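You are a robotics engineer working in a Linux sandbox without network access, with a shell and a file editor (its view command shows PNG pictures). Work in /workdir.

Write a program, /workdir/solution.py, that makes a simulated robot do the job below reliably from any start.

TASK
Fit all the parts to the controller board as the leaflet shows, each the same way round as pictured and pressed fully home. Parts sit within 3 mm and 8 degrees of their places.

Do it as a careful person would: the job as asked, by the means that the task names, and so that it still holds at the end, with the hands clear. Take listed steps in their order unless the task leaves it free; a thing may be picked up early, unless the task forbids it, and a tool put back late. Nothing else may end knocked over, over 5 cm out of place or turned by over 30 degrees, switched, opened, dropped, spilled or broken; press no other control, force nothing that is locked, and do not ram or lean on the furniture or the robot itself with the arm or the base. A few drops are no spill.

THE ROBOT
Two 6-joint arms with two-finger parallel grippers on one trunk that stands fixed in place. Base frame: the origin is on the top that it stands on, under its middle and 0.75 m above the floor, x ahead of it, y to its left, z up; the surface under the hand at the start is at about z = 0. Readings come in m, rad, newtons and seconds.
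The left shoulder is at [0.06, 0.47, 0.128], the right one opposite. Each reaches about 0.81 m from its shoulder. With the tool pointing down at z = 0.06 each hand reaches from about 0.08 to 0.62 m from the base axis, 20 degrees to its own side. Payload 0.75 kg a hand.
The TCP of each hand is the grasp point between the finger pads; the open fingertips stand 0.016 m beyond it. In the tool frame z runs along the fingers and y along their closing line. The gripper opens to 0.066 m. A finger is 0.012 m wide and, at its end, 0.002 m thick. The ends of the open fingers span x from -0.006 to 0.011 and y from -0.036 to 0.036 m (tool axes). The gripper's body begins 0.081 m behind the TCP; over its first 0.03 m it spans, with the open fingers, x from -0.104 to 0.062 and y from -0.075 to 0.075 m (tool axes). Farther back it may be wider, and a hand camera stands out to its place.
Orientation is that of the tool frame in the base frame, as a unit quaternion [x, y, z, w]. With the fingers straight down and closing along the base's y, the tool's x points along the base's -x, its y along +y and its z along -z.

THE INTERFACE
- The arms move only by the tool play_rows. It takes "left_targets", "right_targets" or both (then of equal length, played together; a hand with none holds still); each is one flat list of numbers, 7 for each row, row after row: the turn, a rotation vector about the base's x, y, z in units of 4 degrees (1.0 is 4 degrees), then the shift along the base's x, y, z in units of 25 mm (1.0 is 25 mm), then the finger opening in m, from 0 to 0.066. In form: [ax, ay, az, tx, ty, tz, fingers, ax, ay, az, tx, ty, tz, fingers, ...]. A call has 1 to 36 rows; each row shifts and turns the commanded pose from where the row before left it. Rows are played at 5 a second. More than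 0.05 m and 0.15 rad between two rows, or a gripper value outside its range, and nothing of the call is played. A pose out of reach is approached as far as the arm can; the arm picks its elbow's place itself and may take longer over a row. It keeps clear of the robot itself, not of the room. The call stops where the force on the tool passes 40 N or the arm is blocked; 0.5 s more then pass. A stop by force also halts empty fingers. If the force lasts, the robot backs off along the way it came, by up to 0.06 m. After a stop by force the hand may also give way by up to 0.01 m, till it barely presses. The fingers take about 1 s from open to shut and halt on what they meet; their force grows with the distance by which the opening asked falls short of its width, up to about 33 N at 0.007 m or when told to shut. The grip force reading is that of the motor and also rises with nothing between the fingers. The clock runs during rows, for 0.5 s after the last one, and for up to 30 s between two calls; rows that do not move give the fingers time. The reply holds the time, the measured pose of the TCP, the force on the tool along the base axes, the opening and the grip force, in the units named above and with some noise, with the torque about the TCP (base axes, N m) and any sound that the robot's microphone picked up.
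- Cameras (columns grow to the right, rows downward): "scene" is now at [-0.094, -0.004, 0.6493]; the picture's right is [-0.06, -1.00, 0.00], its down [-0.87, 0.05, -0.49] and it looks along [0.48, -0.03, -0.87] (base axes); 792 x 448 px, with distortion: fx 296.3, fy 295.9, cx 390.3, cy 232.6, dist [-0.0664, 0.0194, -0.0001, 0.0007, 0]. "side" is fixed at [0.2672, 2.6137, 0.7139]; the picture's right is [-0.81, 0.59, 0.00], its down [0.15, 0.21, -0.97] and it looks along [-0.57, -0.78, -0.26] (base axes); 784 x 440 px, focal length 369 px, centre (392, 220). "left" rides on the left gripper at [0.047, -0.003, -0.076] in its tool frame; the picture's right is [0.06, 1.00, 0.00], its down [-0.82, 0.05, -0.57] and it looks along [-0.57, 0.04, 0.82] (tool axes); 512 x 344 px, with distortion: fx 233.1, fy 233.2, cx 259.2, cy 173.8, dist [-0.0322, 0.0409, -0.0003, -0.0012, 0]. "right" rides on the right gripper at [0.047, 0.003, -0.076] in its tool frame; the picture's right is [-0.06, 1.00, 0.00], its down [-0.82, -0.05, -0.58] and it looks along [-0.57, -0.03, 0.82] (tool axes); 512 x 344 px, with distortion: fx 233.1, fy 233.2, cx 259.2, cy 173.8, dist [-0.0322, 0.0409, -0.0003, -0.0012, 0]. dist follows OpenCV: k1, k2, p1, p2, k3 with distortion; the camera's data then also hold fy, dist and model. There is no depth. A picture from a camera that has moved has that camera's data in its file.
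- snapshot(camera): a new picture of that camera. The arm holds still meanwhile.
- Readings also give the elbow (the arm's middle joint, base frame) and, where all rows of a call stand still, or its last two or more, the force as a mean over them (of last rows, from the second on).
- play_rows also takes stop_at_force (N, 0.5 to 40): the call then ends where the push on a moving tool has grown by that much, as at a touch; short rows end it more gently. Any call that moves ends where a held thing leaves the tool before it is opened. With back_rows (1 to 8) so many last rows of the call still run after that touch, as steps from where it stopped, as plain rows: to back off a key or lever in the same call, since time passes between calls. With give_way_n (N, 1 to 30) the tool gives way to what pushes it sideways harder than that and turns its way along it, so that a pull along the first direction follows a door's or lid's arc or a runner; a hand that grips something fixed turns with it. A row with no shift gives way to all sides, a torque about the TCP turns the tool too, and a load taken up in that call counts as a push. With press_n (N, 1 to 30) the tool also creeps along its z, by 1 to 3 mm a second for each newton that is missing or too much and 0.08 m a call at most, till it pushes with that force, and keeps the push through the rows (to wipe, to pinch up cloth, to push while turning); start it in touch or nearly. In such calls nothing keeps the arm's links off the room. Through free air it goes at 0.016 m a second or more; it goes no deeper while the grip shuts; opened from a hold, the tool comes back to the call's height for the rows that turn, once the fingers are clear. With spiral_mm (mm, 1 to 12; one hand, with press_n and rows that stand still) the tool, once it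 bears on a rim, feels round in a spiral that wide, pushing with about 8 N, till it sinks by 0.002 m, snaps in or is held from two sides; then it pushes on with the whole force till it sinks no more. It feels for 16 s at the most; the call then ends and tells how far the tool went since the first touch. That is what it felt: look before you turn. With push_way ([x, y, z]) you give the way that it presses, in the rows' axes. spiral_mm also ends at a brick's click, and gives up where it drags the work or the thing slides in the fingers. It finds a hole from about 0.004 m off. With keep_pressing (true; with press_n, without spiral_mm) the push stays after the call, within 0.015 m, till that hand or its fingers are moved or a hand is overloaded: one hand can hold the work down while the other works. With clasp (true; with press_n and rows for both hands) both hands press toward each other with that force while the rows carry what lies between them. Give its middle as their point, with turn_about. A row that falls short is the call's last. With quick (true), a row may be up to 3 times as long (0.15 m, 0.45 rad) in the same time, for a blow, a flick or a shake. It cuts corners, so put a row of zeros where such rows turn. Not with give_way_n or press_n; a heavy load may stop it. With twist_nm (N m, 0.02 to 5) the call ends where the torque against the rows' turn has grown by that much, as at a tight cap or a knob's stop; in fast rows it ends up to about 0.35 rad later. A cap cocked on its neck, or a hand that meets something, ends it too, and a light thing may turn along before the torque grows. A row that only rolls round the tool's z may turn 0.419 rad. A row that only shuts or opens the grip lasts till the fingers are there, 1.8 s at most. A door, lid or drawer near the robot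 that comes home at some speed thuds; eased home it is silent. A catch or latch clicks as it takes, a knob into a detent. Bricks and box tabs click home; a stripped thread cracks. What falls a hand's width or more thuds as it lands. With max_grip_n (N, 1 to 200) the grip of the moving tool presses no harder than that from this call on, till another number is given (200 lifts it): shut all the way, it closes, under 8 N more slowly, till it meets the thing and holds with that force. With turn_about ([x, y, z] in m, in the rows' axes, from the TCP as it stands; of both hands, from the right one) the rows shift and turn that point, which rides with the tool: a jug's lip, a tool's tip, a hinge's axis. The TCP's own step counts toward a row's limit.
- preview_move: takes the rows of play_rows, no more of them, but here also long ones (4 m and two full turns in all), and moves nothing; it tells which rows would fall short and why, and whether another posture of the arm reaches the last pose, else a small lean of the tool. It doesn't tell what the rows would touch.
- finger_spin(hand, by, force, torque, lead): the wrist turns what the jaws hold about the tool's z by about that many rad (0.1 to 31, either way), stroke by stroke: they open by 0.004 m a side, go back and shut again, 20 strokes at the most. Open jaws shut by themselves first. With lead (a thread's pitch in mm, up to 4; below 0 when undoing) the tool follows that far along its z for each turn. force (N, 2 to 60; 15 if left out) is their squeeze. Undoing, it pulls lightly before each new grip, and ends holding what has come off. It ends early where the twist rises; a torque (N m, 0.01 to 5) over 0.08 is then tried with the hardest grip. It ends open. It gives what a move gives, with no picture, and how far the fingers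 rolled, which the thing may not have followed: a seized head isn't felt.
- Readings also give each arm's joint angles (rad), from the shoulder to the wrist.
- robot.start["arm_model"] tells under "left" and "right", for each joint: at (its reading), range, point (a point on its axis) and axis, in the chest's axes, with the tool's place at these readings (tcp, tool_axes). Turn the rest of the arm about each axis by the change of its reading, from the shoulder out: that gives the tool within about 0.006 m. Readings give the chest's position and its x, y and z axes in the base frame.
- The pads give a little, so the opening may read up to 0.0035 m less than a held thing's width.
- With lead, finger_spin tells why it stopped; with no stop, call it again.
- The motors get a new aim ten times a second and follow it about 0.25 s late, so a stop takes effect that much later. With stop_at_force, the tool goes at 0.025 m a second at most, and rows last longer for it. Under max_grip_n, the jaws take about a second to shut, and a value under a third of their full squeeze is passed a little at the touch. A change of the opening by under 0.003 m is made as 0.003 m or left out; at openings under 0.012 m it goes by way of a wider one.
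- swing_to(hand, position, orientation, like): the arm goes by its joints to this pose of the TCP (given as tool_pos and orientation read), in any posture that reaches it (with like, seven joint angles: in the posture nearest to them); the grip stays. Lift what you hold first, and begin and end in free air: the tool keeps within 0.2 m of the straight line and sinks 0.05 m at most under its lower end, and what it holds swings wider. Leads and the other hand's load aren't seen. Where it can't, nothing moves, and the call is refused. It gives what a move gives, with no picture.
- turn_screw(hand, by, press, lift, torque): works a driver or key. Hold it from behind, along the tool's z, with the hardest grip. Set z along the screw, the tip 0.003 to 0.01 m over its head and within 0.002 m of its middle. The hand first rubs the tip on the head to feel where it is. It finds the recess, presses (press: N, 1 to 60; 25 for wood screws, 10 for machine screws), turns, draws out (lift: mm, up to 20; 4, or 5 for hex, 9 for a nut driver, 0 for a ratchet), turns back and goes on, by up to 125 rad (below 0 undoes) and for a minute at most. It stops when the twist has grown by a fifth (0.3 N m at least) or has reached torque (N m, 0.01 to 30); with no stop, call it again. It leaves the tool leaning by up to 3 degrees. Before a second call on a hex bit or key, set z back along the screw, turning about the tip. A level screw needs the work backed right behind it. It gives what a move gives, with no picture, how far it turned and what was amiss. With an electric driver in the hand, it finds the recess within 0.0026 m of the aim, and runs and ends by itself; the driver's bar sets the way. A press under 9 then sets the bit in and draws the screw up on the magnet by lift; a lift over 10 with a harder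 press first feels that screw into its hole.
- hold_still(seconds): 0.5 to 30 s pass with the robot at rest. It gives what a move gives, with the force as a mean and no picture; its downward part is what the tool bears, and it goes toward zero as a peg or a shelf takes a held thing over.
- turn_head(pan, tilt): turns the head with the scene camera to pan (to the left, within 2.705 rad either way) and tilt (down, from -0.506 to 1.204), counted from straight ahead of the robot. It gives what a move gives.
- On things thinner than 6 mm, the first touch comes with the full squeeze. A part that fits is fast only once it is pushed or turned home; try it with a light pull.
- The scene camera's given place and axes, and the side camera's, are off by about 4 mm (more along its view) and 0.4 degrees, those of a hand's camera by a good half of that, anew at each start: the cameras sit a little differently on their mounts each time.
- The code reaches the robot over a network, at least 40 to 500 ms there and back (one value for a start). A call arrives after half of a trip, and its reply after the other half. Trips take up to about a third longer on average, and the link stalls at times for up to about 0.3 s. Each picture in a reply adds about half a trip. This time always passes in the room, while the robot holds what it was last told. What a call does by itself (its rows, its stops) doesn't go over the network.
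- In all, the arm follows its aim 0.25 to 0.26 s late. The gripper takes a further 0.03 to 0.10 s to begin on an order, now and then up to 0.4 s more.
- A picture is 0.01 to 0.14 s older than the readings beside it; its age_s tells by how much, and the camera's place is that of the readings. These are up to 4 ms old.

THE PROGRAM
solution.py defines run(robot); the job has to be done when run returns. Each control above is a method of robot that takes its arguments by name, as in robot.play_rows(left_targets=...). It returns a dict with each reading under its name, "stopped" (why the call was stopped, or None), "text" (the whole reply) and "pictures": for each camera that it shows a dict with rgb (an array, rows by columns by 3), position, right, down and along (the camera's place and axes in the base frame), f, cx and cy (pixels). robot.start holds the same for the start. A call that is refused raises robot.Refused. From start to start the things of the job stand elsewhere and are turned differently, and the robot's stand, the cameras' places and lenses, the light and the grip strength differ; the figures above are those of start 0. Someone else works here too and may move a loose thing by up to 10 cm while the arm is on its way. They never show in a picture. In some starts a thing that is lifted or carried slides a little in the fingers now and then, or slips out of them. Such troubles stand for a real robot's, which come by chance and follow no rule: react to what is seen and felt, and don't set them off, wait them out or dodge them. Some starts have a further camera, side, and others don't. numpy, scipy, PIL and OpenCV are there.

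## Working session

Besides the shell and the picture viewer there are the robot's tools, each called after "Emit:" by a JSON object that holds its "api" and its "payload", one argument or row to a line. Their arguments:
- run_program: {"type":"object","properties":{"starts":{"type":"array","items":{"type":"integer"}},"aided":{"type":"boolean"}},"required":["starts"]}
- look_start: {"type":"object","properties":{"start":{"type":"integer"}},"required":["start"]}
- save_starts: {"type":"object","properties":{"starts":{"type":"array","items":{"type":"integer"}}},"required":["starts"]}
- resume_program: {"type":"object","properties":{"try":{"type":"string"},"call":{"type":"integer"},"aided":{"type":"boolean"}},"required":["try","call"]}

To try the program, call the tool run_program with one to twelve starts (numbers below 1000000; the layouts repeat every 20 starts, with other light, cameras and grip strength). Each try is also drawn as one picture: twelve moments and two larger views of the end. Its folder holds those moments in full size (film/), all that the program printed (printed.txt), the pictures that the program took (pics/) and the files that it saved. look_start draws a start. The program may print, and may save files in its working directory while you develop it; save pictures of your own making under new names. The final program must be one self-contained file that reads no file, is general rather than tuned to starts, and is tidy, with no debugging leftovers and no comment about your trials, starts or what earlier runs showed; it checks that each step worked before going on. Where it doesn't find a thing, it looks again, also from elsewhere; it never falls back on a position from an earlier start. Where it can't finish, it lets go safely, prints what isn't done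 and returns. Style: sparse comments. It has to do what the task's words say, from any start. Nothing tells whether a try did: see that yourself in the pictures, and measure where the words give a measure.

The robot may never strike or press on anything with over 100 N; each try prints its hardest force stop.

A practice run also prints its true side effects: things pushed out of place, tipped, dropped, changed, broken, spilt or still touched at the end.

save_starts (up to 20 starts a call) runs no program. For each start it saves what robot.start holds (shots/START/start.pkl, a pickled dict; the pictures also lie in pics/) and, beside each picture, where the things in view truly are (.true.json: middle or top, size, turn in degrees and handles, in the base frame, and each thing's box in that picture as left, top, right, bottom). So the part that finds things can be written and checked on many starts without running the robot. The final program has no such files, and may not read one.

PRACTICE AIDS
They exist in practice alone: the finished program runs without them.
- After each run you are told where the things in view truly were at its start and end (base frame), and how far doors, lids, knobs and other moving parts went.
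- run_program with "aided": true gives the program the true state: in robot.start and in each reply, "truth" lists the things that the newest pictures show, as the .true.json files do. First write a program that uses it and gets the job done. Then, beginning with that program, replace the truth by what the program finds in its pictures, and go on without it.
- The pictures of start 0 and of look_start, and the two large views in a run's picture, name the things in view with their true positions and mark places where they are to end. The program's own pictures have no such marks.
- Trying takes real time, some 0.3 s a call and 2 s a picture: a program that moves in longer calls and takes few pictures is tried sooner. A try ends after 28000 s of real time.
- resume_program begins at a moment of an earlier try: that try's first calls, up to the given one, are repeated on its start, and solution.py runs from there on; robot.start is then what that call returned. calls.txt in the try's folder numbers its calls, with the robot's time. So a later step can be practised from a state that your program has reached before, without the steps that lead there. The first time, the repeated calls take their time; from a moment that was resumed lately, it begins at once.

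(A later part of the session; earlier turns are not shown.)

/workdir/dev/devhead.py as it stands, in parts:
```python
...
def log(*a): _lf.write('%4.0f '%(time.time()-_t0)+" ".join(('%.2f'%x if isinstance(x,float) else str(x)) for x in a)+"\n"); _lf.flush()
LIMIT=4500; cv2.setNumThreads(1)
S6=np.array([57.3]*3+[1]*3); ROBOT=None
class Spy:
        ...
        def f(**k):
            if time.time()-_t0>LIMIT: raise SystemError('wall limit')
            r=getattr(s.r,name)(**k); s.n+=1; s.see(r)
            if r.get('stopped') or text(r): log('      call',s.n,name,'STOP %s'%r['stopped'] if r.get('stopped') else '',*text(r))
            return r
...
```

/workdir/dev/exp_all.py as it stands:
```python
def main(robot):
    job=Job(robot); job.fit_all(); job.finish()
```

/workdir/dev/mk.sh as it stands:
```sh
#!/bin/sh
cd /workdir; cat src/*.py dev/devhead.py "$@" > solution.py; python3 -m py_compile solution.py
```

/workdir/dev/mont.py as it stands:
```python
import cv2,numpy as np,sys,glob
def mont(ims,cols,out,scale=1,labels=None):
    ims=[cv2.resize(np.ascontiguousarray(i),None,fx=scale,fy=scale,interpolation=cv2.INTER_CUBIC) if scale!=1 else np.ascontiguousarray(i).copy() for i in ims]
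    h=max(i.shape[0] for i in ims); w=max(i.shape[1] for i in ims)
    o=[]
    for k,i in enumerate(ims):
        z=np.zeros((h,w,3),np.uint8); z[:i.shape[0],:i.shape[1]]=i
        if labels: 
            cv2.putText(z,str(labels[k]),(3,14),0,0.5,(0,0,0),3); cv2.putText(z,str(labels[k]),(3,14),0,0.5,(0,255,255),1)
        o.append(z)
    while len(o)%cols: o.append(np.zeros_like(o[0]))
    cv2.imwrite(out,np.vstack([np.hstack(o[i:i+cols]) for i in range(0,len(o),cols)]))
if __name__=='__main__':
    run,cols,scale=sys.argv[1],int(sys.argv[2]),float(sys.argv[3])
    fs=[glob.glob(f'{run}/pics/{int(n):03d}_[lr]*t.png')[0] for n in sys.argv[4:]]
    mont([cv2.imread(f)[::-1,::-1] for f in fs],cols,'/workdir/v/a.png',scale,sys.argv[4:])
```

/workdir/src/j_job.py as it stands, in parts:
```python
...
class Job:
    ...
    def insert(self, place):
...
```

View /workdir/v/a.png

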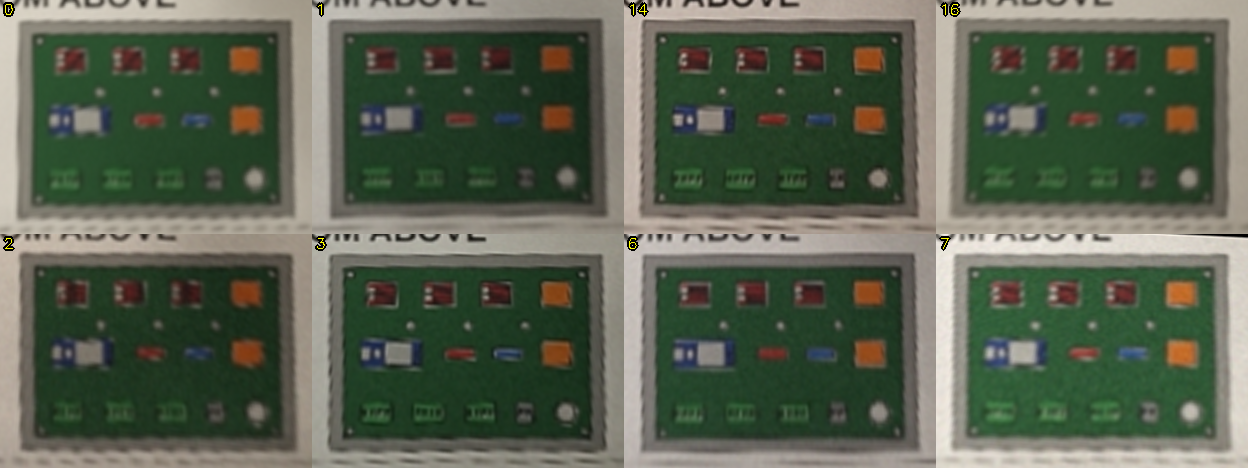

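```bash
cd /workdir && export OMP_NUM_THREADS=1 && python3 - <<'E'
import cv2,glob,sys
sys.path.insert(0,'/workdir/dev')
from mont import mont
fs=[]
for r in ('031_start0','031_start3'): fs+=sorted(glob.glob(f'runs/{r}/dbg/*.jpg'))[-6:]
mont([cv2.resize(cv2.imread(f),(220,220)) for f in fs],6,'v/a.png',1,[f.split('/')[-1][:-4] for f in fs])
E
```

```text
(no output)
```

View /workdir/v/a.png

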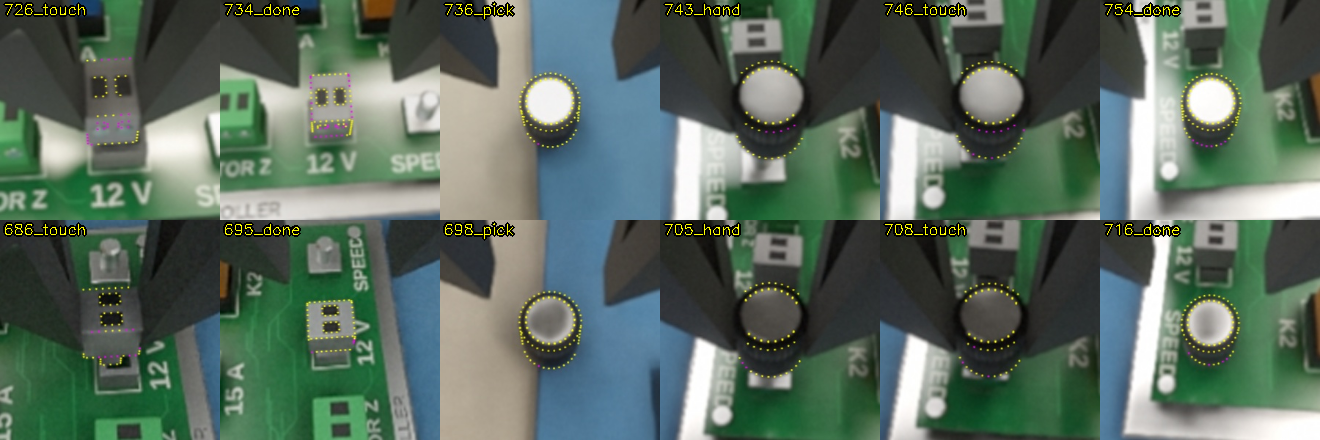

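```bash
cd /workdir && sed -i 's/^LIMIT=4500/LIMIT=6500/' dev/devhead.py && dev/mk.sh dev/exp_all.py
```

```text
(no output)
```

Emit:
{"api": "run_program", "payload": {
  "starts": [24,25,28,29,30,31,32,33,35,37,38,39],
  "aided": true
}}

```text
start 24: the program ran to its end; ended at 1404 s after 639 calls; force stops 0; side effects: none; picture: runs/032_start24/film.png
truly, at the start (base frame, m): processor module middle [0.42, 0.129, 0.014], turned -91.0 degrees; driver module middle [0.372, 0.141, 0.014], turned 4.0 degrees; driver module middle [0.346, 0.061, 0.014], turned 106.0 degrees; driver module middle [0.296, 0.271, 0.012], turned -127.0 degrees; plug-in relay middle [0.378, -0.197, 0.014], turned -74.0 degrees; plug-in relay middle [0.423, -0.129, 0.014], turned 4.0 degrees; blade fuse middle [0.277, 0.052, 0.008], turned -15.0 degrees; blade fuse middle [0.28, 0.213, 0.008], turned 112.0 degrees; terminal plug middle [0.298, -0.289, 0.013], turned -164.0 degrees; terminal plug middle [0.412, -0.378, 0.007], turned 101.0 degrees; terminal plug middle [0.358, -0.276, 0.013], turned 80.0 degrees; power plug middle [0.333, -0.332, 0.012], turned -14.0 degrees; speed knob middle [0.209, -0.188, 0.008], turned -172.0 degrees; controller board middle [0.325, -0.07, 0.023], turned -90.0 degrees; controller kit board middle [0.325, -0.07, 0.008], turned -90.0 degrees; controller leaflet middle [0.609, -0.159, 0.133], turned -87.0 degrees
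truly, at the end (base frame, m): processor module middle [0.324, -0.015, 0.033], turned -90.0 degrees; driver module middle [0.367, -0.05, 0.036], turned -90.0 degrees; driver module middle [0.367, -0.008, 0.036], turned -90.0 degrees; driver module middle [0.367, -0.092, 0.036], turned -90.0 degrees; plug-in relay middle [0.324, -0.136, 0.04], turned -89.0 degrees; plug-in relay middle [0.367, -0.136, 0.04], turned -89.0 degrees; blade fuse middle [0.324, -0.066, 0.034], turned -89.0 degrees; blade fuse middle [0.324, -0.101, 0.034], turned -90.0 degrees; terminal plug middle [0.282, -0.042, 0.035], turned -90.0 degrees; terminal plug middle [0.282, -0.081, 0.035], turned -89.0 degrees; terminal plug middle [0.282, -0.004, 0.035], turned -90.0 degrees; power plug middle [0.282, -0.112, 0.035], turned -89.0 degrees; speed knob middle [0.282, -0.142, 0.037], turned -167.0 degrees; test lead middle [0.204, 0.437, 0.009]; test lead middle [0.288, 0.437, 0.009]; test lead middle [0.372, 0.437, 0.009]
processor at (-55, 0): fitted
driver at (-62, 43.1): fitted
driver at (-20, 43.1): fitted
driver at (22, 43.1): fitted
relay at (66, 43.1): fitted
relay at (66, 0): fitted
red fuse at (-5, 0): fitted
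blue fuse at (30, 0): fitted
terminal at (-66, -42.1): fitted
terminal at (-28, -42.1): fitted
terminal at (10, -42.1): fitted
power at (42, -42.1): fitted
knob at (72.1, -42.1): fitted

start 25: the program ran to its end; ended at 1798 s after 739 calls; force stops 1, the hardest at 43 N; side effects: none; picture: runs/032_start25/film.png
truly, at the start (base frame, m): processor module middle [0.309, -0.203, 0.014], turned -10.0 degrees; driver module middle [0.419, -0.112, 0.014], turned -68.0 degrees; driver module middle [0.334, 0.059, 0.014], turned -135.0 degrees; driver module middle [0.351, 0.24, 0.012], turned 42.0 degrees; plug-in relay middle [0.303, -0.322, 0.014], turned 30.0 degrees; plug-in relay middle [0.32, -0.262, 0.014], turned 45.0 degrees; blade fuse middle [0.379, 0.249, 0.002], turned -168.0 degrees; blade fuse middle [0.298, 0.259, 0.002], turned 103.0 degrees; terminal plug middle [0.396, -0.375, 0.007], turned 142.0 degrees; terminal plug middle [0.348, -0.332, 0.013], turned 167.0 degrees; terminal plug middle [0.418, -0.235, 0.013], turned -101.0 degrees; power plug middle [0.342, -0.397, 0.006], turned 161.0 degrees; speed knob middle [0.224, -0.201, 0.014], turned -40.0 degrees; controller board middle [0.325, -0.07, 0.023], turned -90.0 degrees; controller kit board middle [0.325, -0.07, 0.008], turned -90.0 degrees; controller leaflet middle [0.617, -0.066, 0.133], turned -89.0 degrees
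truly, at the end (base frame, m): processor module middle [0.324, -0.015, 0.033], turned -91.0 degrees; driver module middle [0.367, -0.05, 0.036], turned -90.0 degrees; driver module middle [0.367, -0.008, 0.036], turned -90.0 degrees; driver module middle [0.367, -0.092, 0.036], turned -90.0 degrees; plug-in relay middle [0.324, -0.136, 0.04], turned -90.0 degrees; plug-in relay middle [0.367, -0.136, 0.04], turned -90.0 degrees; blade fuse middle [0.324, -0.065, 0.034], turned -90.0 degrees; blade fuse middle [0.324, -0.1, 0.034], turned -90.0 degrees; terminal plug middle [0.282, -0.08, 0.035], turned -91.0 degrees; terminal plug middle [0.282, -0.042, 0.035], turned -90.0 degrees; terminal plug middle [0.282, -0.004, 0.035], turned -90.0 degrees; power plug middle [0.282, -0.112, 0.035], turned -90.0 degrees; speed knob middle [0.282, -0.142, 0.037], turned -40.0 degrees; test lead middle [0.204, 0.437, 0.009]; test lead middle [0.288, 0.437, 0.009]; test lead middle [0.372, 0.438, 0.009]
processor at (-55, 0): fitted
driver at (-62, 43.1): fitted
driver at (-20, 43.1): fitted
driver at (22, 43.1): fitted
relay at (66, 43.1): fitted
relay at (66, 0): fitted
red fuse at (-5, 0): fitted
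blue fuse at (30, 0): fitted
terminal at (-66, -42.1): fitted
terminal at (-28, -42.1): fitted
terminal at (10, -42.1): fitted
power at (42, -42.1): fitted
knob at (72.1, -42.1): fitted

start 28: the program ran to its end; ended at 1530 s after 676 calls; force stops 0; side effects: none; picture: runs/032_start28/film.png
truly, at the start (base frame, m): processor module middle [0.389, 0.258, 0.008], turned 170.0 degrees; driver module middle [0.337, 0.067, 0.014], turned -141.0 degrees; driver module middle [0.42, 0.038, 0.014], turned 10.0 degrees; driver module middle [0.311, 0.231, 0.01], turned -55.0 degrees; plug-in relay middle [0.389, -0.271, 0.014], turned 136.0 degrees; plug-in relay middle [0.394, -0.353, 0.014], turned 25.0 degrees; blade fuse middle [0.313, 0.123, 0.008], turned 116.0 degrees; blade fuse middle [0.382, 0.059, 0.008], turned -70.0 degrees; terminal plug middle [0.304, -0.275, 0.013], turned 149.0 degrees; terminal plug middle [0.283, -0.392, 0.007], turned -25.0 degrees; terminal plug middle [0.311, -0.21, 0.013], turned -132.0 degrees; power plug middle [0.289, -0.334, 0.012], turned 80.0 degrees; speed knob middle [0.226, -0.011, 0.014], turned 54.0 degrees; controller board middle [0.325, -0.07, 0.023], turned -90.0 degrees; controller kit board middle [0.325, -0.07, 0.008], turned -90.0 degrees; test lead middle [0.372, 0.438, 0.009]
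truly, at the end (base frame, m): processor module middle [0.324, -0.015, 0.032], turned -90.0 degrees; driver module middle [0.367, -0.05, 0.036], turned -90.0 degrees; driver module middle [0.367, -0.008, 0.036], turned -90.0 degrees; driver module middle [0.367, -0.092, 0.036], turned -90.0 degrees; plug-in relay middle [0.367, -0.136, 0.04], turned -89.0 degrees; plug-in relay middle [0.324, -0.136, 0.04], turned -90.0 degrees; blade fuse middle [0.324, -0.065, 0.034], turned -89.0 degrees; blade fuse middle [0.324, -0.1, 0.034], turned -89.0 degrees; terminal plug middle [0.282, -0.042, 0.035], turned -90.0 degrees; terminal plug middle [0.282, -0.08, 0.035], turned -89.0 degrees; terminal plug middle [0.282, -0.004, 0.035], turned -89.0 degrees; power plug middle [0.282, -0.112, 0.035], turned -90.0 degrees; speed knob middle [0.282, -0.142, 0.037], turned 65.0 degrees; test lead middle [0.204, 0.437, 0.009]; test lead middle [0.288, 0.437, 0.009]; test lead middle [0.372, 0.438, 0.009]
truly, parts that move: brown mailer left inner wall turns from 90 (shut) to 0 (open) degrees: 0 at the start, 0 to 0 on the way, 0 at the end
processor at (-55, 0): fitted
driver at (-62, 43.1): fitted
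driver at (-20, 43.1): fitted
driver at (22, 43.1): fitted
relay at (66, 43.1): fitted
relay at (66, 0): fitted
red fuse at (-5, 0): fitted
blue fuse at (30, 0): fitted
terminal at (-66, -42.1): fitted
terminal at (-28, -42.1): fitted
terminal at (10, -42.1): fitted
power at (42, -42.1): fitted
knob at (72.1, -42.1): fitted

start 29: the program ran to its end; ended at 1967 s after 811 calls; force stops 0; side effects: none; picture: runs/032_start29/film.png
truly, at the start (base frame, m): processor module middle [0.326, 0.295, 0.016], turned -64.0 degrees; driver module middle [0.327, 0.229, 0.014], turned 94.0 degrees; driver module middle [0.347, 0.356, 0.012], turned -83.0 degrees; driver module middle [0.371, 0.157, 0.014], turned 162.0 degrees; plug-in relay middle [0.419, -0.12, 0.014], turned -70.0 degrees; plug-in relay middle [0.317, -0.25, 0.014], turned -150.0 degrees; blade fuse middle [0.42, 0.364, 0.002], turned -36.0 degrees; terminal plug middle [0.311, -0.305, 0.007], turned -130.0 degrees; terminal plug middle [0.409, -0.296, 0.007], turned -88.0 degrees; terminal plug middle [0.423, 0.15, 0.013], turned 54.0 degrees; power plug middle [0.353, -0.093, 0.012], turned -19.0 degrees; controller board middle [0.325, 0.03, 0.023], turned -90.0 degrees; controller kit board middle [0.325, 0.03, 0.008], turned -90.0 degrees; controller leaflet middle [0.599, 0.101, 0.133], turned -86.0 degrees; test lead middle [0.372, 0.537, 0.009]; test lead middle [0.288, 0.537, 0.009]
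truly, at the end (base frame, m): driver module middle [0.367, 0.009, 0.036], turned -90.0 degrees; driver module middle [0.367, 0.051, 0.036], turned -90.0 degrees; blade fuse middle [0.324, 0.035, 0.034], turned -90.0 degrees; blade fuse middle [0.324, 0.0, 0.034], turned -90.0 degrees; terminal plug middle [0.282, 0.059, 0.035], turned -90.0 degrees; terminal plug middle [0.282, 0.021, 0.035], turned -90.0 degrees; terminal plug middle [0.282, 0.097, 0.035], turned -90.0 degrees; test lead middle [0.204, 0.537, 0.009]; orange t-shirt middle [0.365, -0.514, 0.039], its own corners (two of the hem, then the upper outer ends) [[0.37, -0.433, 0.006], [0.388, -0.509, 0.005], [0.267, -0.53, 0.005], [0.438, -0.453, 0.007]], the middle of its top edge [0.312, -0.606, 0.006], 17% lying open; test lead middle [0.288, 0.537, 0.009]; shirt tub middle [0.355, -0.505, 0.04], turned 180.0 degrees; test lead middle [0.372, 0.537, 0.009]; test lead middle [0.456, 0.537, 0.009]; controller board middle [0.325, 0.031, 0.023], turned -90.0 degrees; controller kit board middle [0.325, 0.03, 0.008], turned -90.0 degrees; lead board middle [0.456, 0.568, 0.003], turned 0.0 degrees
processor at (-55, 0): fitted
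driver at (-62, 43.1): fitted
driver at (-20, 43.1): fitted
driver at (22, 43.1): fitted
relay at (66, 43.1): fitted
relay at (66, 0): fitted
red fuse at (-5, 0): fitted
blue fuse at (30, 0): fitted
terminal at (-66, -42.1): fitted
terminal at (-28, -42.1): fitted
terminal at (10, -42.1): fitted
power at (42, -42.1): fitted
knob at (72.1, -42.1): fitted

start 30: the program ran to its end; ended at 1837 s after 719 calls; force stops 1, the hardest at 40 N; side effects: none; picture: runs/032_start30/film.png
truly, at the start (base frame, m): processor module middle [0.314, 0.063, 0.014], turned -5.0 degrees; driver module middle [0.386, 0.25, 0.01], turned 138.0 degrees; driver module middle [0.279, 0.1, 0.022], turned -90.0 degrees; driver module middle [0.332, 0.252, 0.012], turned 117.0 degrees; plug-in relay middle [0.271, -0.331, 0.014], turned -7.0 degrees; plug-in relay middle [0.344, -0.27, 0.014], turned -175.0 degrees; blade fuse middle [0.356, 0.051, 0.008], turned 103.0 degrees; blade fuse middle [0.375, 0.15, 0.008], turned -99.0 degrees; terminal plug middle [0.354, -0.339, 0.013], turned -13.0 degrees; terminal plug middle [0.385, -0.208, 0.013], turned 4.0 degrees; terminal plug middle [0.299, -0.283, 0.013], turned 36.0 degrees; power plug middle [0.403, -0.383, 0.006], turned -95.0 degrees; speed knob middle [0.222, -0.175, 0.014], turned -70.0 degrees; controller board middle [0.325, -0.07, 0.023], turned -90.0 degrees; controller kit board middle [0.325, -0.07, 0.008], turned -90.0 degrees; controller leaflet middle [0.59, -0.088, 0.133], turned -88.0 degrees
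truly, at the end (base frame, m): processor module middle [0.324, -0.016, 0.033], turned -90.0 degrees; driver module middle [0.367, -0.051, 0.036], turned -90.0 degrees; driver module middle [0.367, -0.009, 0.036], turned -90.0 degrees; blade fuse middle [0.324, -0.066, 0.034], turned -90.0 degrees; blade fuse middle [0.324, -0.101, 0.034], turned -89.0 degrees; terminal plug middle [0.282, -0.005, 0.035], turned -89.0 degrees; terminal plug middle [0.282, -0.043, 0.035], turned -90.0 degrees; speed knob middle [0.222, -0.176, 0.014], turned -70.0 degrees; test lead middle [0.204, 0.437, 0.009]; test lead middle [0.288, 0.437, 0.009]; test lead middle [0.372, 0.438, 0.009]; banana plug middle [0.225, 0.56, 0.012], turned 0.0 degrees; banana plug middle [0.183, 0.56, 0.012], turned 0.0 degrees; banana plug middle [0.267, 0.56, 0.012], turned 0.0 degrees; banana plug middle [0.309, 0.56, 0.012], turned 0.0 degrees; test lead middle [0.456, 0.438, 0.009]
processor at (-55, 0): fitted
driver at (-62, 43.1): fitted
driver at (-20, 43.1): fitted
driver at (22, 43.1): fitted
relay at (66, 43.1): fitted
relay at (66, 0): fitted
red fuse at (-5, 0): fitted
blue fuse at (30, 0): fitted
terminal at (-66, -42.1): fitted
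terminal at (-28, -42.1): fitted
terminal at (10, -42.1): fitted
power at (42, -42.1): NOT fitted (no free way)
knob at (72.1, -42.1): NOT fitted (no free way)
while drawing back: no free way
while drawing back: no free way
while drawing back: no free way

start 31: the program ran to its end; ended at 2110 s after 790 calls; force stops 0; side effects: none; picture: runs/032_start31/film.png
truly, at the start (base frame, m): processor module middle [0.424, 0.116, 0.014], turned 8.0 degrees; driver module middle [0.367, 0.311, 0.012], turned 132.0 degrees; driver module middle [0.424, 0.02, 0.014], turned -78.0 degrees; driver module middle [0.282, 0.289, 0.012], turned -86.0 degrees; plug-in relay middle [0.421, -0.232, 0.014], turned -118.0 degrees; plug-in relay middle [0.298, -0.151, 0.014], turned -91.0 degrees; blade fuse middle [0.329, 0.243, 0.008], turned 91.0 degrees; blade fuse middle [0.421, 0.182, 0.008], turned 105.0 degrees; terminal plug middle [0.363, -0.308, 0.013], turned 155.0 degrees; terminal plug middle [0.28, -0.284, 0.013], turned -88.0 degrees; terminal plug middle [0.312, -0.212, 0.013], turned -73.0 degrees; power plug middle [0.356, -0.196, 0.012], turned -71.0 degrees; speed knob middle [0.227, -0.059, 0.014], turned 140.0 degrees; controller board middle [0.325, -0.02, 0.023], turned -90.0 degrees; controller kit board middle [0.325, -0.02, 0.008], turned -90.0 degrees; controller leaflet middle [0.608, -0.002, 0.133], turned -86.0 degrees
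truly, at the end (base frame, m): processor module middle [0.324, 0.034, 0.033], turned -90.0 degrees; driver module middle [0.367, -0.043, 0.036], turned -90.0 degrees; driver module middle [0.367, 0.041, 0.036], turned -91.0 degrees; driver module middle [0.367, 0.0, 0.036], turned -90.0 degrees; plug-in relay middle [0.324, -0.087, 0.04], turned -90.0 degrees; plug-in relay middle [0.367, -0.087, 0.04], turned -90.0 degrees; blade fuse middle [0.324, -0.016, 0.034], turned -91.0 degrees; blade fuse middle [0.324, -0.051, 0.034], turned -90.0 degrees; terminal plug middle [0.282, -0.031, 0.035], turned -90.0 degrees; terminal plug middle [0.282, 0.007, 0.035], turned -90.0 degrees; terminal plug middle [0.282, 0.046, 0.035], turned -90.0 degrees; power plug middle [0.282, -0.063, 0.035], turned -90.0 degrees; speed knob middle [0.282, -0.093, 0.037], turned 150.0 degrees; test lead middle [0.204, 0.487, 0.009]; test lead middle [0.288, 0.487, 0.009]; test lead middle [0.372, 0.487, 0.009]
processor at (-55, 0): fitted
driver at (-62, 43.1): fitted
driver at (-20, 43.1): fitted
driver at (22, 43.1): fitted
relay at (66, 43.1): fitted
relay at (66, 0): fitted
red fuse at (-5, 0): fitted
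blue fuse at (30, 0): fitted
terminal at (-66, -42.1): fitted
terminal at (-28, -42.1): fitted
terminal at (10, -42.1): fitted
power at (42, -42.1): fitted
knob at (72.1, -42.1): fitted

start 32: the program ran to its end; ended at 1637 s after 688 calls; force stops 0; side effects: none; picture: runs/032_start32/film.png
truly, at the start (base frame, m): processor module middle [0.387, 0.2, 0.018], turned -90.0 degrees; driver module middle [0.315, 0.389, 0.012], turned 179.0 degrees; driver module middle [0.37, 0.305, 0.014], turned -133.0 degrees; driver module middle [0.354, 0.222, 0.014], turned 81.0 degrees; plug-in relay middle [0.424, 0.022, 0.014], turned -111.0 degrees; plug-in relay middle [0.27, -0.239, 0.014], turned 124.0 degrees; blade fuse middle [0.401, 0.362, 0.002], turned 88.0 degrees; blade fuse middle [0.42, 0.157, 0.008], turned 148.0 degrees; terminal plug middle [0.283, 0.16, 0.013], turned -30.0 degrees; terminal plug middle [0.326, -0.251, 0.013], turned 163.0 degrees; terminal plug middle [0.322, -0.295, 0.007], turned -120.0 degrees; power plug middle [0.269, -0.183, 0.012], turned -100.0 degrees; controller board middle [0.325, 0.03, 0.023], turned -90.0 degrees; controller kit board middle [0.325, 0.03, 0.008], turned -90.0 degrees; controller leaflet middle [0.577, 0.105, 0.133], turned -95.0 degrees; test lead middle [0.372, 0.538, 0.009]
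truly, at the end (base frame, m): power plug middle [0.282, -0.012, 0.035], turned -89.0 degrees; test lead middle [0.204, 0.537, 0.009]; test lead middle [0.288, 0.537, 0.009]; orange t-shirt middle [0.365, -0.514, 0.039], its own corners (two of the hem, then the upper outer ends) [[0.37, -0.433, 0.006], [0.388, -0.509, 0.005], [0.267, -0.53, 0.005], [0.438, -0.453, 0.007]], the middle of its top edge [0.313, -0.606, 0.006], 17% lying open; shirt tub middle [0.355, -0.505, 0.04], turned -180.0 degrees; test lead middle [0.372, 0.538, 0.009]; test lead middle [0.456, 0.538, 0.009]; controller board middle [0.325, 0.03, 0.023], turned -90.0 degrees; controller kit board middle [0.325, 0.03, 0.008], turned -90.0 degrees; lead board middle [0.456, 0.568, 0.003], turned 0.0 degrees; pancake stepper middle [0.29, 0.336, -0.191], turned -90.0 degrees; double gear middle [0.377, 0.325, -0.201], turned -90.0 degrees; test lead middle [0.54, 0.537, 0.009]; controller leaflet middle [0.577, 0.105, 0.133], turned -95.0 degrees
truly, parts that move: brown mailer left inner wall turns from 90 (shut) to 0 (open) degrees: 0 at the start, 0 to 0 on the way, 0 at the end
processor at (-55, 0): fitted
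driver at (-62, 43.1): fitted
driver at (-20, 43.1): fitted
driver at (22, 43.1): fitted
relay at (66, 43.1): fitted
relay at (66, 0): fitted
red fuse at (-5, 0): fitted
blue fuse at (30, 0): fitted
terminal at (-66, -42.1): fitted
terminal at (-28, -42.1): fitted
terminal at (10, -42.1): fitted
power at (42, -42.1): fitted
knob at (72.1, -42.1): fitted

start 33: the program ran to its end; ended at 1699 s after 730 calls; force stops 0; side effects: none; picture: runs/032_start33/film.png
truly, at the start (base frame, m): processor module middle [0.424, 0.136, 0.014], turned -69.0 degrees; driver module middle [0.419, 0.075, 0.014], turned -61.0 degrees; driver module middle [0.346, 0.106, 0.014], turned -146.0 degrees; driver module middle [0.266, 0.293, 0.012], turned -109.0 degrees; plug-in relay middle [0.39, -0.276, 0.014], turned 92.0 degrees; plug-in relay middle [0.427, -0.116, 0.014], turned -47.0 degrees; blade fuse middle [0.303, 0.225, 0.008], turned -142.0 degrees; blade fuse middle [0.424, 0.263, 0.008], turned 131.0 degrees; terminal plug middle [0.273, -0.345, 0.007], turned 113.0 degrees; terminal plug middle [0.351, -0.181, 0.013], turned 5.0 degrees; terminal plug middle [0.417, -0.343, 0.007], turned 53.0 degrees; power plug middle [0.334, -0.351, 0.006], turned 57.0 degrees; speed knob middle [0.206, 0.053, 0.008], turned -9.0 degrees; controller board middle [0.325, -0.02, 0.023], turned -90.0 degrees; controller kit board middle [0.325, -0.02, 0.008], turned -90.0 degrees; test lead middle [0.372, 0.488, 0.009]
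truly, at the end (base frame, m): processor module middle [0.324, 0.035, 0.033], turned -90.0 degrees; driver module middle [0.367, 0.042, 0.036], turned -91.0 degrees; driver module middle [0.367, 0.0, 0.036], turned -90.0 degrees; driver module middle [0.367, -0.042, 0.036], turned -90.0 degrees; plug-in relay middle [0.324, -0.086, 0.04], turned -90.0 degrees; plug-in relay middle [0.367, -0.087, 0.04], turned -90.0 degrees; blade fuse middle [0.324, -0.016, 0.034], turned -90.0 degrees; blade fuse middle [0.324, -0.051, 0.034], turned -90.0 degrees; terminal plug middle [0.282, 0.008, 0.035], turned -90.0 degrees; terminal plug middle [0.282, 0.046, 0.035], turned -90.0 degrees; terminal plug middle [0.282, -0.031, 0.035], turned -90.0 degrees; power plug middle [0.282, -0.063, 0.035], turned -91.0 degrees; speed knob middle [0.282, -0.092, 0.037], turned -1.0 degrees; test lead middle [0.204, 0.487, 0.009]; test lead middle [0.288, 0.487, 0.009]; test lead middle [0.372, 0.488, 0.009]
processor at (-55, 0): fitted
driver at (-62, 43.1): fitted
driver at (-20, 43.1): fitted
driver at (22, 43.1): fitted
relay at (66, 43.1): fitted
relay at (66, 0): fitted
red fuse at (-5, 0): fitted
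blue fuse at (30, 0): fitted
terminal at (-66, -42.1): fitted
terminal at (-28, -42.1): fitted
terminal at (10, -42.1): fitted
power at (42, -42.1): fitted
knob at (72.1, -42.1): fitted

start 35: the program ran to its end; ended at 1532 s after 505 calls; force stops 15, the hardest at 54 N; side effects: none; picture: runs/032_start35/film.png
truly, at the start (base frame, m): processor module middle [0.331, 0.202, 0.014], turned 2.0 degrees; driver module middle [0.277, 0.11, 0.023], turned 92.0 degrees; driver module middle [0.404, 0.157, 0.014], turned -37.0 degrees; driver module middle [0.379, 0.251, 0.008], turned -154.0 degrees; plug-in relay middle [0.323, -0.394, 0.008], turned 32.0 degrees; plug-in relay middle [0.338, -0.203, 0.014], turned -96.0 degrees; blade fuse middle [0.382, 0.056, 0.008], turned 163.0 degrees; blade fuse middle [0.3, 0.051, 0.008], turned 147.0 degrees; terminal plug middle [0.409, -0.239, 0.013], turned 177.0 degrees; terminal plug middle [0.273, -0.4, 0.007], turned 65.0 degrees; terminal plug middle [0.417, -0.314, 0.013], turned 14.0 degrees; power plug middle [0.37, -0.368, 0.006], turned -167.0 degrees; controller board middle [0.325, -0.07, 0.023], turned -90.0 degrees; controller kit board middle [0.325, -0.07, 0.008], turned -90.0 degrees; controller leaflet middle [0.595, 0.048, 0.133], turned -90.0 degrees; test lead middle [0.288, 0.437, 0.009]
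truly, at the end (base frame, m): driver module middle [0.286, 0.221, 0.015], turned -25.0 degrees; plug-in relay middle [0.323, -0.394, 0.008], turned 32.0 degrees; plug-in relay middle [0.289, -0.146, 0.021], turned -85.0 degrees; terminal plug middle [0.273, -0.4, 0.007], turned 65.0 degrees; power plug middle [0.37, -0.368, 0.006], turned 166.0 degrees; test lead middle [0.204, 0.437, 0.009]; test lead middle [0.288, 0.437, 0.009]; test lead middle [0.372, 0.437, 0.009]; banana plug middle [0.309, 0.559, 0.012], turned 0.0 degrees; banana plug middle [0.351, 0.559, 0.012], turned 0.0 degrees; test lead middle [0.456, 0.437, 0.009]; banana plug middle [0.393, 0.559, 0.012], turned 0.0 degrees; lead board middle [0.456, 0.468, 0.003], turned 0.0 degrees; shirt tub middle [0.355, -0.605, 0.04], turned 180.0 degrees; orange t-shirt middle [0.365, -0.614, 0.039], its own corners (two of the hem, then the upper outer ends) [[0.37, -0.533, 0.006], [0.388, -0.609, 0.005], [0.267, -0.63, 0.005], [0.438, -0.553, 0.007]], the middle of its top edge [0.312, -0.706, 0.006], 17% lying open; banana plug middle [0.435, 0.559, 0.012], turned 0.0 degrees
truly, parts that move: brown mailer left inner wall turns from 90 (shut) to 0 (open) degrees: 0 at the start, 0 to 0 on the way, 0 at the end
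processor at (-55, 0): fitted
driver at (-62, 43.1): NOT fitted (the fingers can't get at it)
driver at (-20, 43.1): NOT fitted (the fingers can't get at it)
driver at (22, 43.1): NOT fitted (the fingers can't get at it)
relay at (66, 43.1): NOT fitted (not begun)
relay at (66, 0): NOT fitted (not begun)
red fuse at (-5, 0): NOT fitted (not begun)
blue fuse at (30, 0): NOT fitted (not begun)
terminal at (-66, -42.1): NOT fitted (not begun)
terminal at (-28, -42.1): NOT fitted (not begun)
terminal at (10, -42.1): NOT fitted (not begun)
power at (42, -42.1): NOT fitted (not begun)
knob at (72.1, -42.1): NOT fitted (not begun)

start 37: the program ran to its end; ended at 1726 s after 697 calls; force stops 0; side effects: none; picture: runs/032_start37/film.png
truly, at the start (base frame, m): processor module middle [0.367, 0.255, 0.016], turned 75.0 degrees; driver module middle [0.302, 0.315, 0.014], turned -13.0 degrees; driver module middle [0.359, 0.347, 0.01], turned -147.0 degrees; driver module middle [0.399, 0.379, 0.012], turned -174.0 degrees; plug-in relay middle [0.317, -0.297, 0.008], turned 46.0 degrees; plug-in relay middle [0.417, -0.258, 0.014], turned -95.0 degrees; blade fuse middle [0.333, 0.17, 0.008], turned 6.0 degrees; blade fuse middle [0.412, 0.083, 0.008], turned 88.0 degrees; terminal plug middle [0.295, -0.119, 0.013], turned 33.0 degrees; terminal plug middle [0.29, -0.228, 0.013], turned 45.0 degrees; terminal plug middle [0.421, -0.15, 0.013], turned -160.0 degrees; power plug middle [0.366, -0.27, 0.006], turned -164.0 degrees; controller board middle [0.325, 0.03, 0.023], turned -90.0 degrees; controller kit board middle [0.325, 0.03, 0.008], turned -90.0 degrees; controller leaflet middle [0.556, 0.107, 0.133], turned -90.0 degrees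; test lead middle [0.288, 0.537, 0.009]
truly, at the end (base frame, m): processor module middle [0.324, 0.085, 0.033], turned -90.0 degrees; driver module middle [0.359, 0.347, 0.01], turned -147.0 degrees; plug-in relay middle [0.324, -0.036, 0.04], turned -90.0 degrees; plug-in relay middle [0.367, -0.036, 0.04], turned -89.0 degrees; terminal plug middle [0.282, 0.096, 0.035], turned -90.0 degrees; terminal plug middle [0.282, 0.02, 0.035], turned -90.0 degrees; terminal plug middle [0.282, 0.058, 0.035], turned -91.0 degrees; power plug middle [0.282, -0.012, 0.035], turned -89.0 degrees; speed knob middle [0.282, -0.042, 0.037], turned 93.0 degrees; test lead middle [0.204, 0.537, 0.009]; orange t-shirt middle [0.365, -0.514, 0.039], its own corners (two of the hem, then the upper outer ends) [[0.37, -0.433, 0.006], [0.388, -0.509, 0.005], [0.267, -0.53, 0.005], [0.438, -0.453, 0.007]], the middle of its top edge [0.313, -0.606, 0.006], 17% lying open; shirt tub middle [0.355, -0.505, 0.04], turned -180.0 degrees; test lead middle [0.288, 0.537, 0.009]; test lead middle [0.372, 0.538, 0.009]; test lead middle [0.456, 0.538, 0.009]; controller board middle [0.325, 0.03, 0.023], turned -90.0 degrees
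processor at (-55, 0): fitted
driver at (-62, 43.1): fitted
driver at (-20, 43.1): fitted
driver at (22, 43.1): NOT fitted (can't be grasped)
relay at (66, 43.1): fitted
relay at (66, 0): fitted
red fuse at (-5, 0): fitted
blue fuse at (30, 0): fitted
terminal at (-66, -42.1): fitted
terminal at (-28, -42.1): fitted
terminal at (10, -42.1): fitted
power at (42, -42.1): fitted
knob at (72.1, -42.1): fitted

start 38: the program ran to its end; ended at 1854 s after 781 calls; force stops 2, the hardest at 40 N; side effects: none; picture: runs/032_start38/film.png
truly, at the start (base frame, m): processor module middle [0.379, 0.294, 0.014], turned 174.0 degrees; driver module middle [0.333, 0.2, 0.022], turned -90.0 degrees; driver module middle [0.406, 0.38, 0.012], turned -148.0 degrees; driver module middle [0.321, 0.234, 0.014], turned -10.0 degrees; plug-in relay middle [0.353, -0.097, 0.014], turned 140.0 degrees; plug-in relay middle [0.412, -0.179, 0.014], turned -43.0 degrees; blade fuse middle [0.348, 0.161, 0.008], turned 138.0 degrees; blade fuse middle [0.417, 0.177, 0.008], turned 41.0 degrees; terminal plug middle [0.415, 0.018, 0.013], turned 93.0 degrees; terminal plug middle [0.397, -0.256, 0.013], turned -163.0 degrees; terminal plug middle [0.308, -0.247, 0.013], turned -77.0 degrees; power plug middle [0.295, -0.294, 0.006], turned 2.0 degrees; controller board middle [0.325, 0.03, 0.023], turned -90.0 degrees; controller kit board middle [0.325, 0.03, 0.008], turned -90.0 degrees; controller leaflet middle [0.581, 0.087, 0.133], turned -86.0 degrees
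truly, at the end (base frame, m): processor module middle [0.324, 0.084, 0.033], turned -90.0 degrees; driver module middle [0.367, 0.007, 0.036], turned -90.0 degrees; driver module middle [0.367, 0.049, 0.036], turned -90.0 degrees; blade fuse middle [0.324, 0.034, 0.034], turned -90.0 degrees; blade fuse middle [0.324, -0.001, 0.034], turned -90.0 degrees; terminal plug middle [0.282, 0.095, 0.035], turned -90.0 degrees; terminal plug middle [0.282, 0.019, 0.035], turned -90.0 degrees; terminal plug middle [0.282, 0.057, 0.035], turned -90.0 degrees; test lead middle [0.204, 0.537, 0.009]; orange t-shirt middle [0.365, -0.514, 0.039], its own corners (two of the hem, then the upper outer ends) [[0.37, -0.433, 0.006], [0.388, -0.509, 0.005], [0.267, -0.53, 0.005], [0.438, -0.453, 0.007]], the middle of its top edge [0.312, -0.606, 0.006], 17% lying open; shirt tub middle [0.355, -0.505, 0.04], turned 180.0 degrees; test lead middle [0.288, 0.537, 0.009]; test lead middle [0.372, 0.537, 0.009]; test lead middle [0.456, 0.537, 0.009]; controller board middle [0.325, 0.029, 0.023], turned -90.0 degrees; controller kit board middle [0.325, 0.029, 0.008], turned -90.0 degrees
processor at (-55, 0): fitted
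driver at (-62, 43.1): fitted
driver at (-20, 43.1): fitted
driver at (22, 43.1): fitted
relay at (66, 43.1): fitted
relay at (66, 0): fitted
red fuse at (-5, 0): fitted
blue fuse at (30, 0): fitted
terminal at (-66, -42.1): fitted
terminal at (-28, -42.1): fitted
terminal at (10, -42.1): fitted
power at (42, -42.1): fitted
knob at (72.1, -42.1): fitted

start 39: the program ran to its end; ended at 1878 s after 811 calls; force stops 0; side effects: none; picture: runs/032_start39/film.png
truly, at the start (base frame, m): processor module middle [0.39, 0.245, 0.008], turned 136.0 degrees; driver module middle [0.319, 0.139, 0.014], turned -55.0 degrees; driver module middle [0.358, 0.142, 0.014], turned 64.0 degrees; driver module middle [0.415, 0.14, 0.014], turned 51.0 degrees; plug-in relay middle [0.424, 0.019, 0.014], turned -100.0 degrees; plug-in relay middle [0.398, -0.355, 0.014], turned -4.0 degrees; blade fuse middle [0.296, 0.26, 0.002], turned 172.0 degrees; blade fuse middle [0.424, 0.089, 0.008], turned -176.0 degrees; terminal plug middle [0.287, -0.384, 0.007], turned -155.0 degrees; terminal plug middle [0.372, -0.209, 0.013], turned 92.0 degrees; terminal plug middle [0.36, -0.343, 0.013], turned -32.0 degrees; power plug middle [0.388, -0.402, 0.006], turned -177.0 degrees; speed knob middle [0.204, -0.231, 0.008], turned -88.0 degrees; controller board middle [0.325, -0.07, 0.023], turned -90.0 degrees; controller kit board middle [0.325, -0.07, 0.008], turned -90.0 degrees; controller leaflet middle [0.586, -0.168, 0.133], turned -94.0 degrees
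truly, at the end (base frame, m): processor module middle [0.324, -0.015, 0.033], turned -90.0 degrees; driver module middle [0.367, -0.05, 0.036], turned -90.0 degrees; driver module middle [0.367, -0.008, 0.036], turned -90.0 degrees; driver module middle [0.367, -0.092, 0.036], turned -90.0 degrees; plug-in relay middle [0.367, -0.136, 0.04], turned -91.0 degrees; plug-in relay middle [0.324, -0.136, 0.04], turned -90.0 degrees; blade fuse middle [0.324, -0.065, 0.034], turned -90.0 degrees; blade fuse middle [0.324, -0.1, 0.034], turned -91.0 degrees; terminal plug middle [0.282, -0.08, 0.035], turned -91.0 degrees; terminal plug middle [0.282, -0.004, 0.035], turned -91.0 degrees; terminal plug middle [0.282, -0.042, 0.035], turned -90.0 degrees; power plug middle [0.282, -0.112, 0.035], turned -91.0 degrees; speed knob middle [0.282, -0.142, 0.037], turned 15.0 degrees; test lead middle [0.204, 0.437, 0.009]; test lead middle [0.288, 0.437, 0.009]; test lead middle [0.372, 0.437, 0.009]
processor at (-55, 0): fitted
driver at (-62, 43.1): fitted
driver at (-20, 43.1): fitted
driver at (22, 43.1): fitted
relay at (66, 43.1): fitted
relay at (66, 0): fitted
red fuse at (-5, 0): fitted
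blue fuse at (30, 0): fitted
terminal at (-66, -42.1): fitted
terminal at (-28, -42.1): fitted
terminal at (10, -42.1): fitted
power at (42, -42.1): fitted
knob at (72.1, -42.1): fitted
```

```bash
cd /workdir/runs && for d in 032_start*; do echo "== $d $(grep END $d/log.txt | cut -c1-60)"; grep -E "TROUBLE|STOP" $d/log.txt | cut -c1-110 | head -12; done
```

```text
== 032_start24 2983 END calls 639 t 1403.80 cpu 215.56 threads 1 2 vm
== 032_start25 3540 END calls 739 t 1797.80 cpu 237.70 threads 1 2 vm
2263       call 384 play_rows STOP stopped in row 1 (left hand): the force on the tool passed its limit at 43 
== 032_start28 3281 END calls 676 t 1530.10 cpu 233.06 threads 1 2 vm
== 032_start29 3958 END calls 811 t 1967.00 cpu 297.63 threads 1 2 vm
 668       call 121 play_rows STOP stopped in row 2 (left hand): the held thing left the tool; the commanded p
 668 TROUBLE isn't held as it should be call 121
== 032_start30 3594 END calls 719 t 1836.60 cpu 282.57 threads 1 2 vm
2426       call 411 play_rows STOP stopped in row 4 (right hand): the force on the tool passed its limit at 40
2426 TROUBLE doesn't latch call 411
2518 TROUBLE has shifted in the fingers call 433
3527 TROUBLE no free way call 701
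3531 TROUBLE no free way call 702
3534 TROUBLE no free way call 703
3537 TROUBLE no free way call 704
3541 TROUBLE no free way call 705
3545 TROUBLE no free way call 706
3549 TROUBLE no free way call 707
3552 TROUBLE no free way call 708
3556 TROUBLE no free way call 709
== 032_start31 3848 END calls 790 t 2110.10 cpu 310.72 threads 1 2 vm
 834 TROUBLE isn't held as it should be call 131
2481 TROUBLE was missed by the fingers call 407
== 032_start32 3289 END calls 688 t 1636.90 cpu 237.49 threads 1 2 vm
== 032_start33 3353 END calls 730 t 1699.30 cpu 241.68 threads 1 2 vm
== 032_start35 3162 END calls 505 t 1532.30 cpu 514.41 threads 1 2 vm
 679       call 130 play_rows STOP stopped in row 3 (left hand): the force on the tool passed its limit at 40 
 679 TROUBLE stopped in row 3 (left hand): the force on the tool passed its limit at 40 N (the readings call 1
 712       call 136 play_rows STOP stopped in row 7 (left hand): the force on the tool passed its limit at 40 
 717       call 137 play_rows STOP stopped in row 5 (left hand): the force on the tool passed its limit at 50 
 823 TROUBLE has gone call 147
 870 TROUBLE isn't where it was call 151
 918 TROUBLE the fingers can't get at it call 160
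 953 TROUBLE has gone call 166
1106       call 184 play_rows STOP stopped in row 3 (left hand): the force on the tool passed its limit at 52 
1113       call 185 play_rows STOP stopped in row 4 (left hand): the force on the tool passed its limit at 54 
1232 TROUBLE has gone call 195
2051       call 287 play_rows STOP stopped in row 3 (left hand): the force on the tool passed its limit at 40 
== 032_start37 3449 END calls 697 t 1726.10 cpu 328.43 threads 1 2 vm
 877 TROUBLE can't be grasped call 163
1323 TROUBLE can't be grasped call 221
1390 TROUBLE can't be grasped call 228
1464 TROUBLE can't be grasped call 235
1539 TROUBLE can't be grasped call 242
1615 TROUBLE can't be grasped call 249
1688 TROUBLE can't be grasped call 256
1763 TROUBLE can't be grasped call 263
1838 TROUBLE can't be grasped call 270
== 032_start38 3720 END calls 781 t 1853.70 cpu 260.27 threads 1 2 vm
3134       call 607 play_rows STOP stopped in row 4 (left hand): the force on the tool passed its limit at 40 
3134 TROUBLE doesn't latch call 607
3158       call 616 play_rows STOP stopped in row 1 (left hand): the force on the tool passed its limit at 40 
== 032_start39 3540 END calls 811 t 1877.70 cpu 282.98 threads 1 2 vm
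 583 TROUBLE isn't to be found call 103
```

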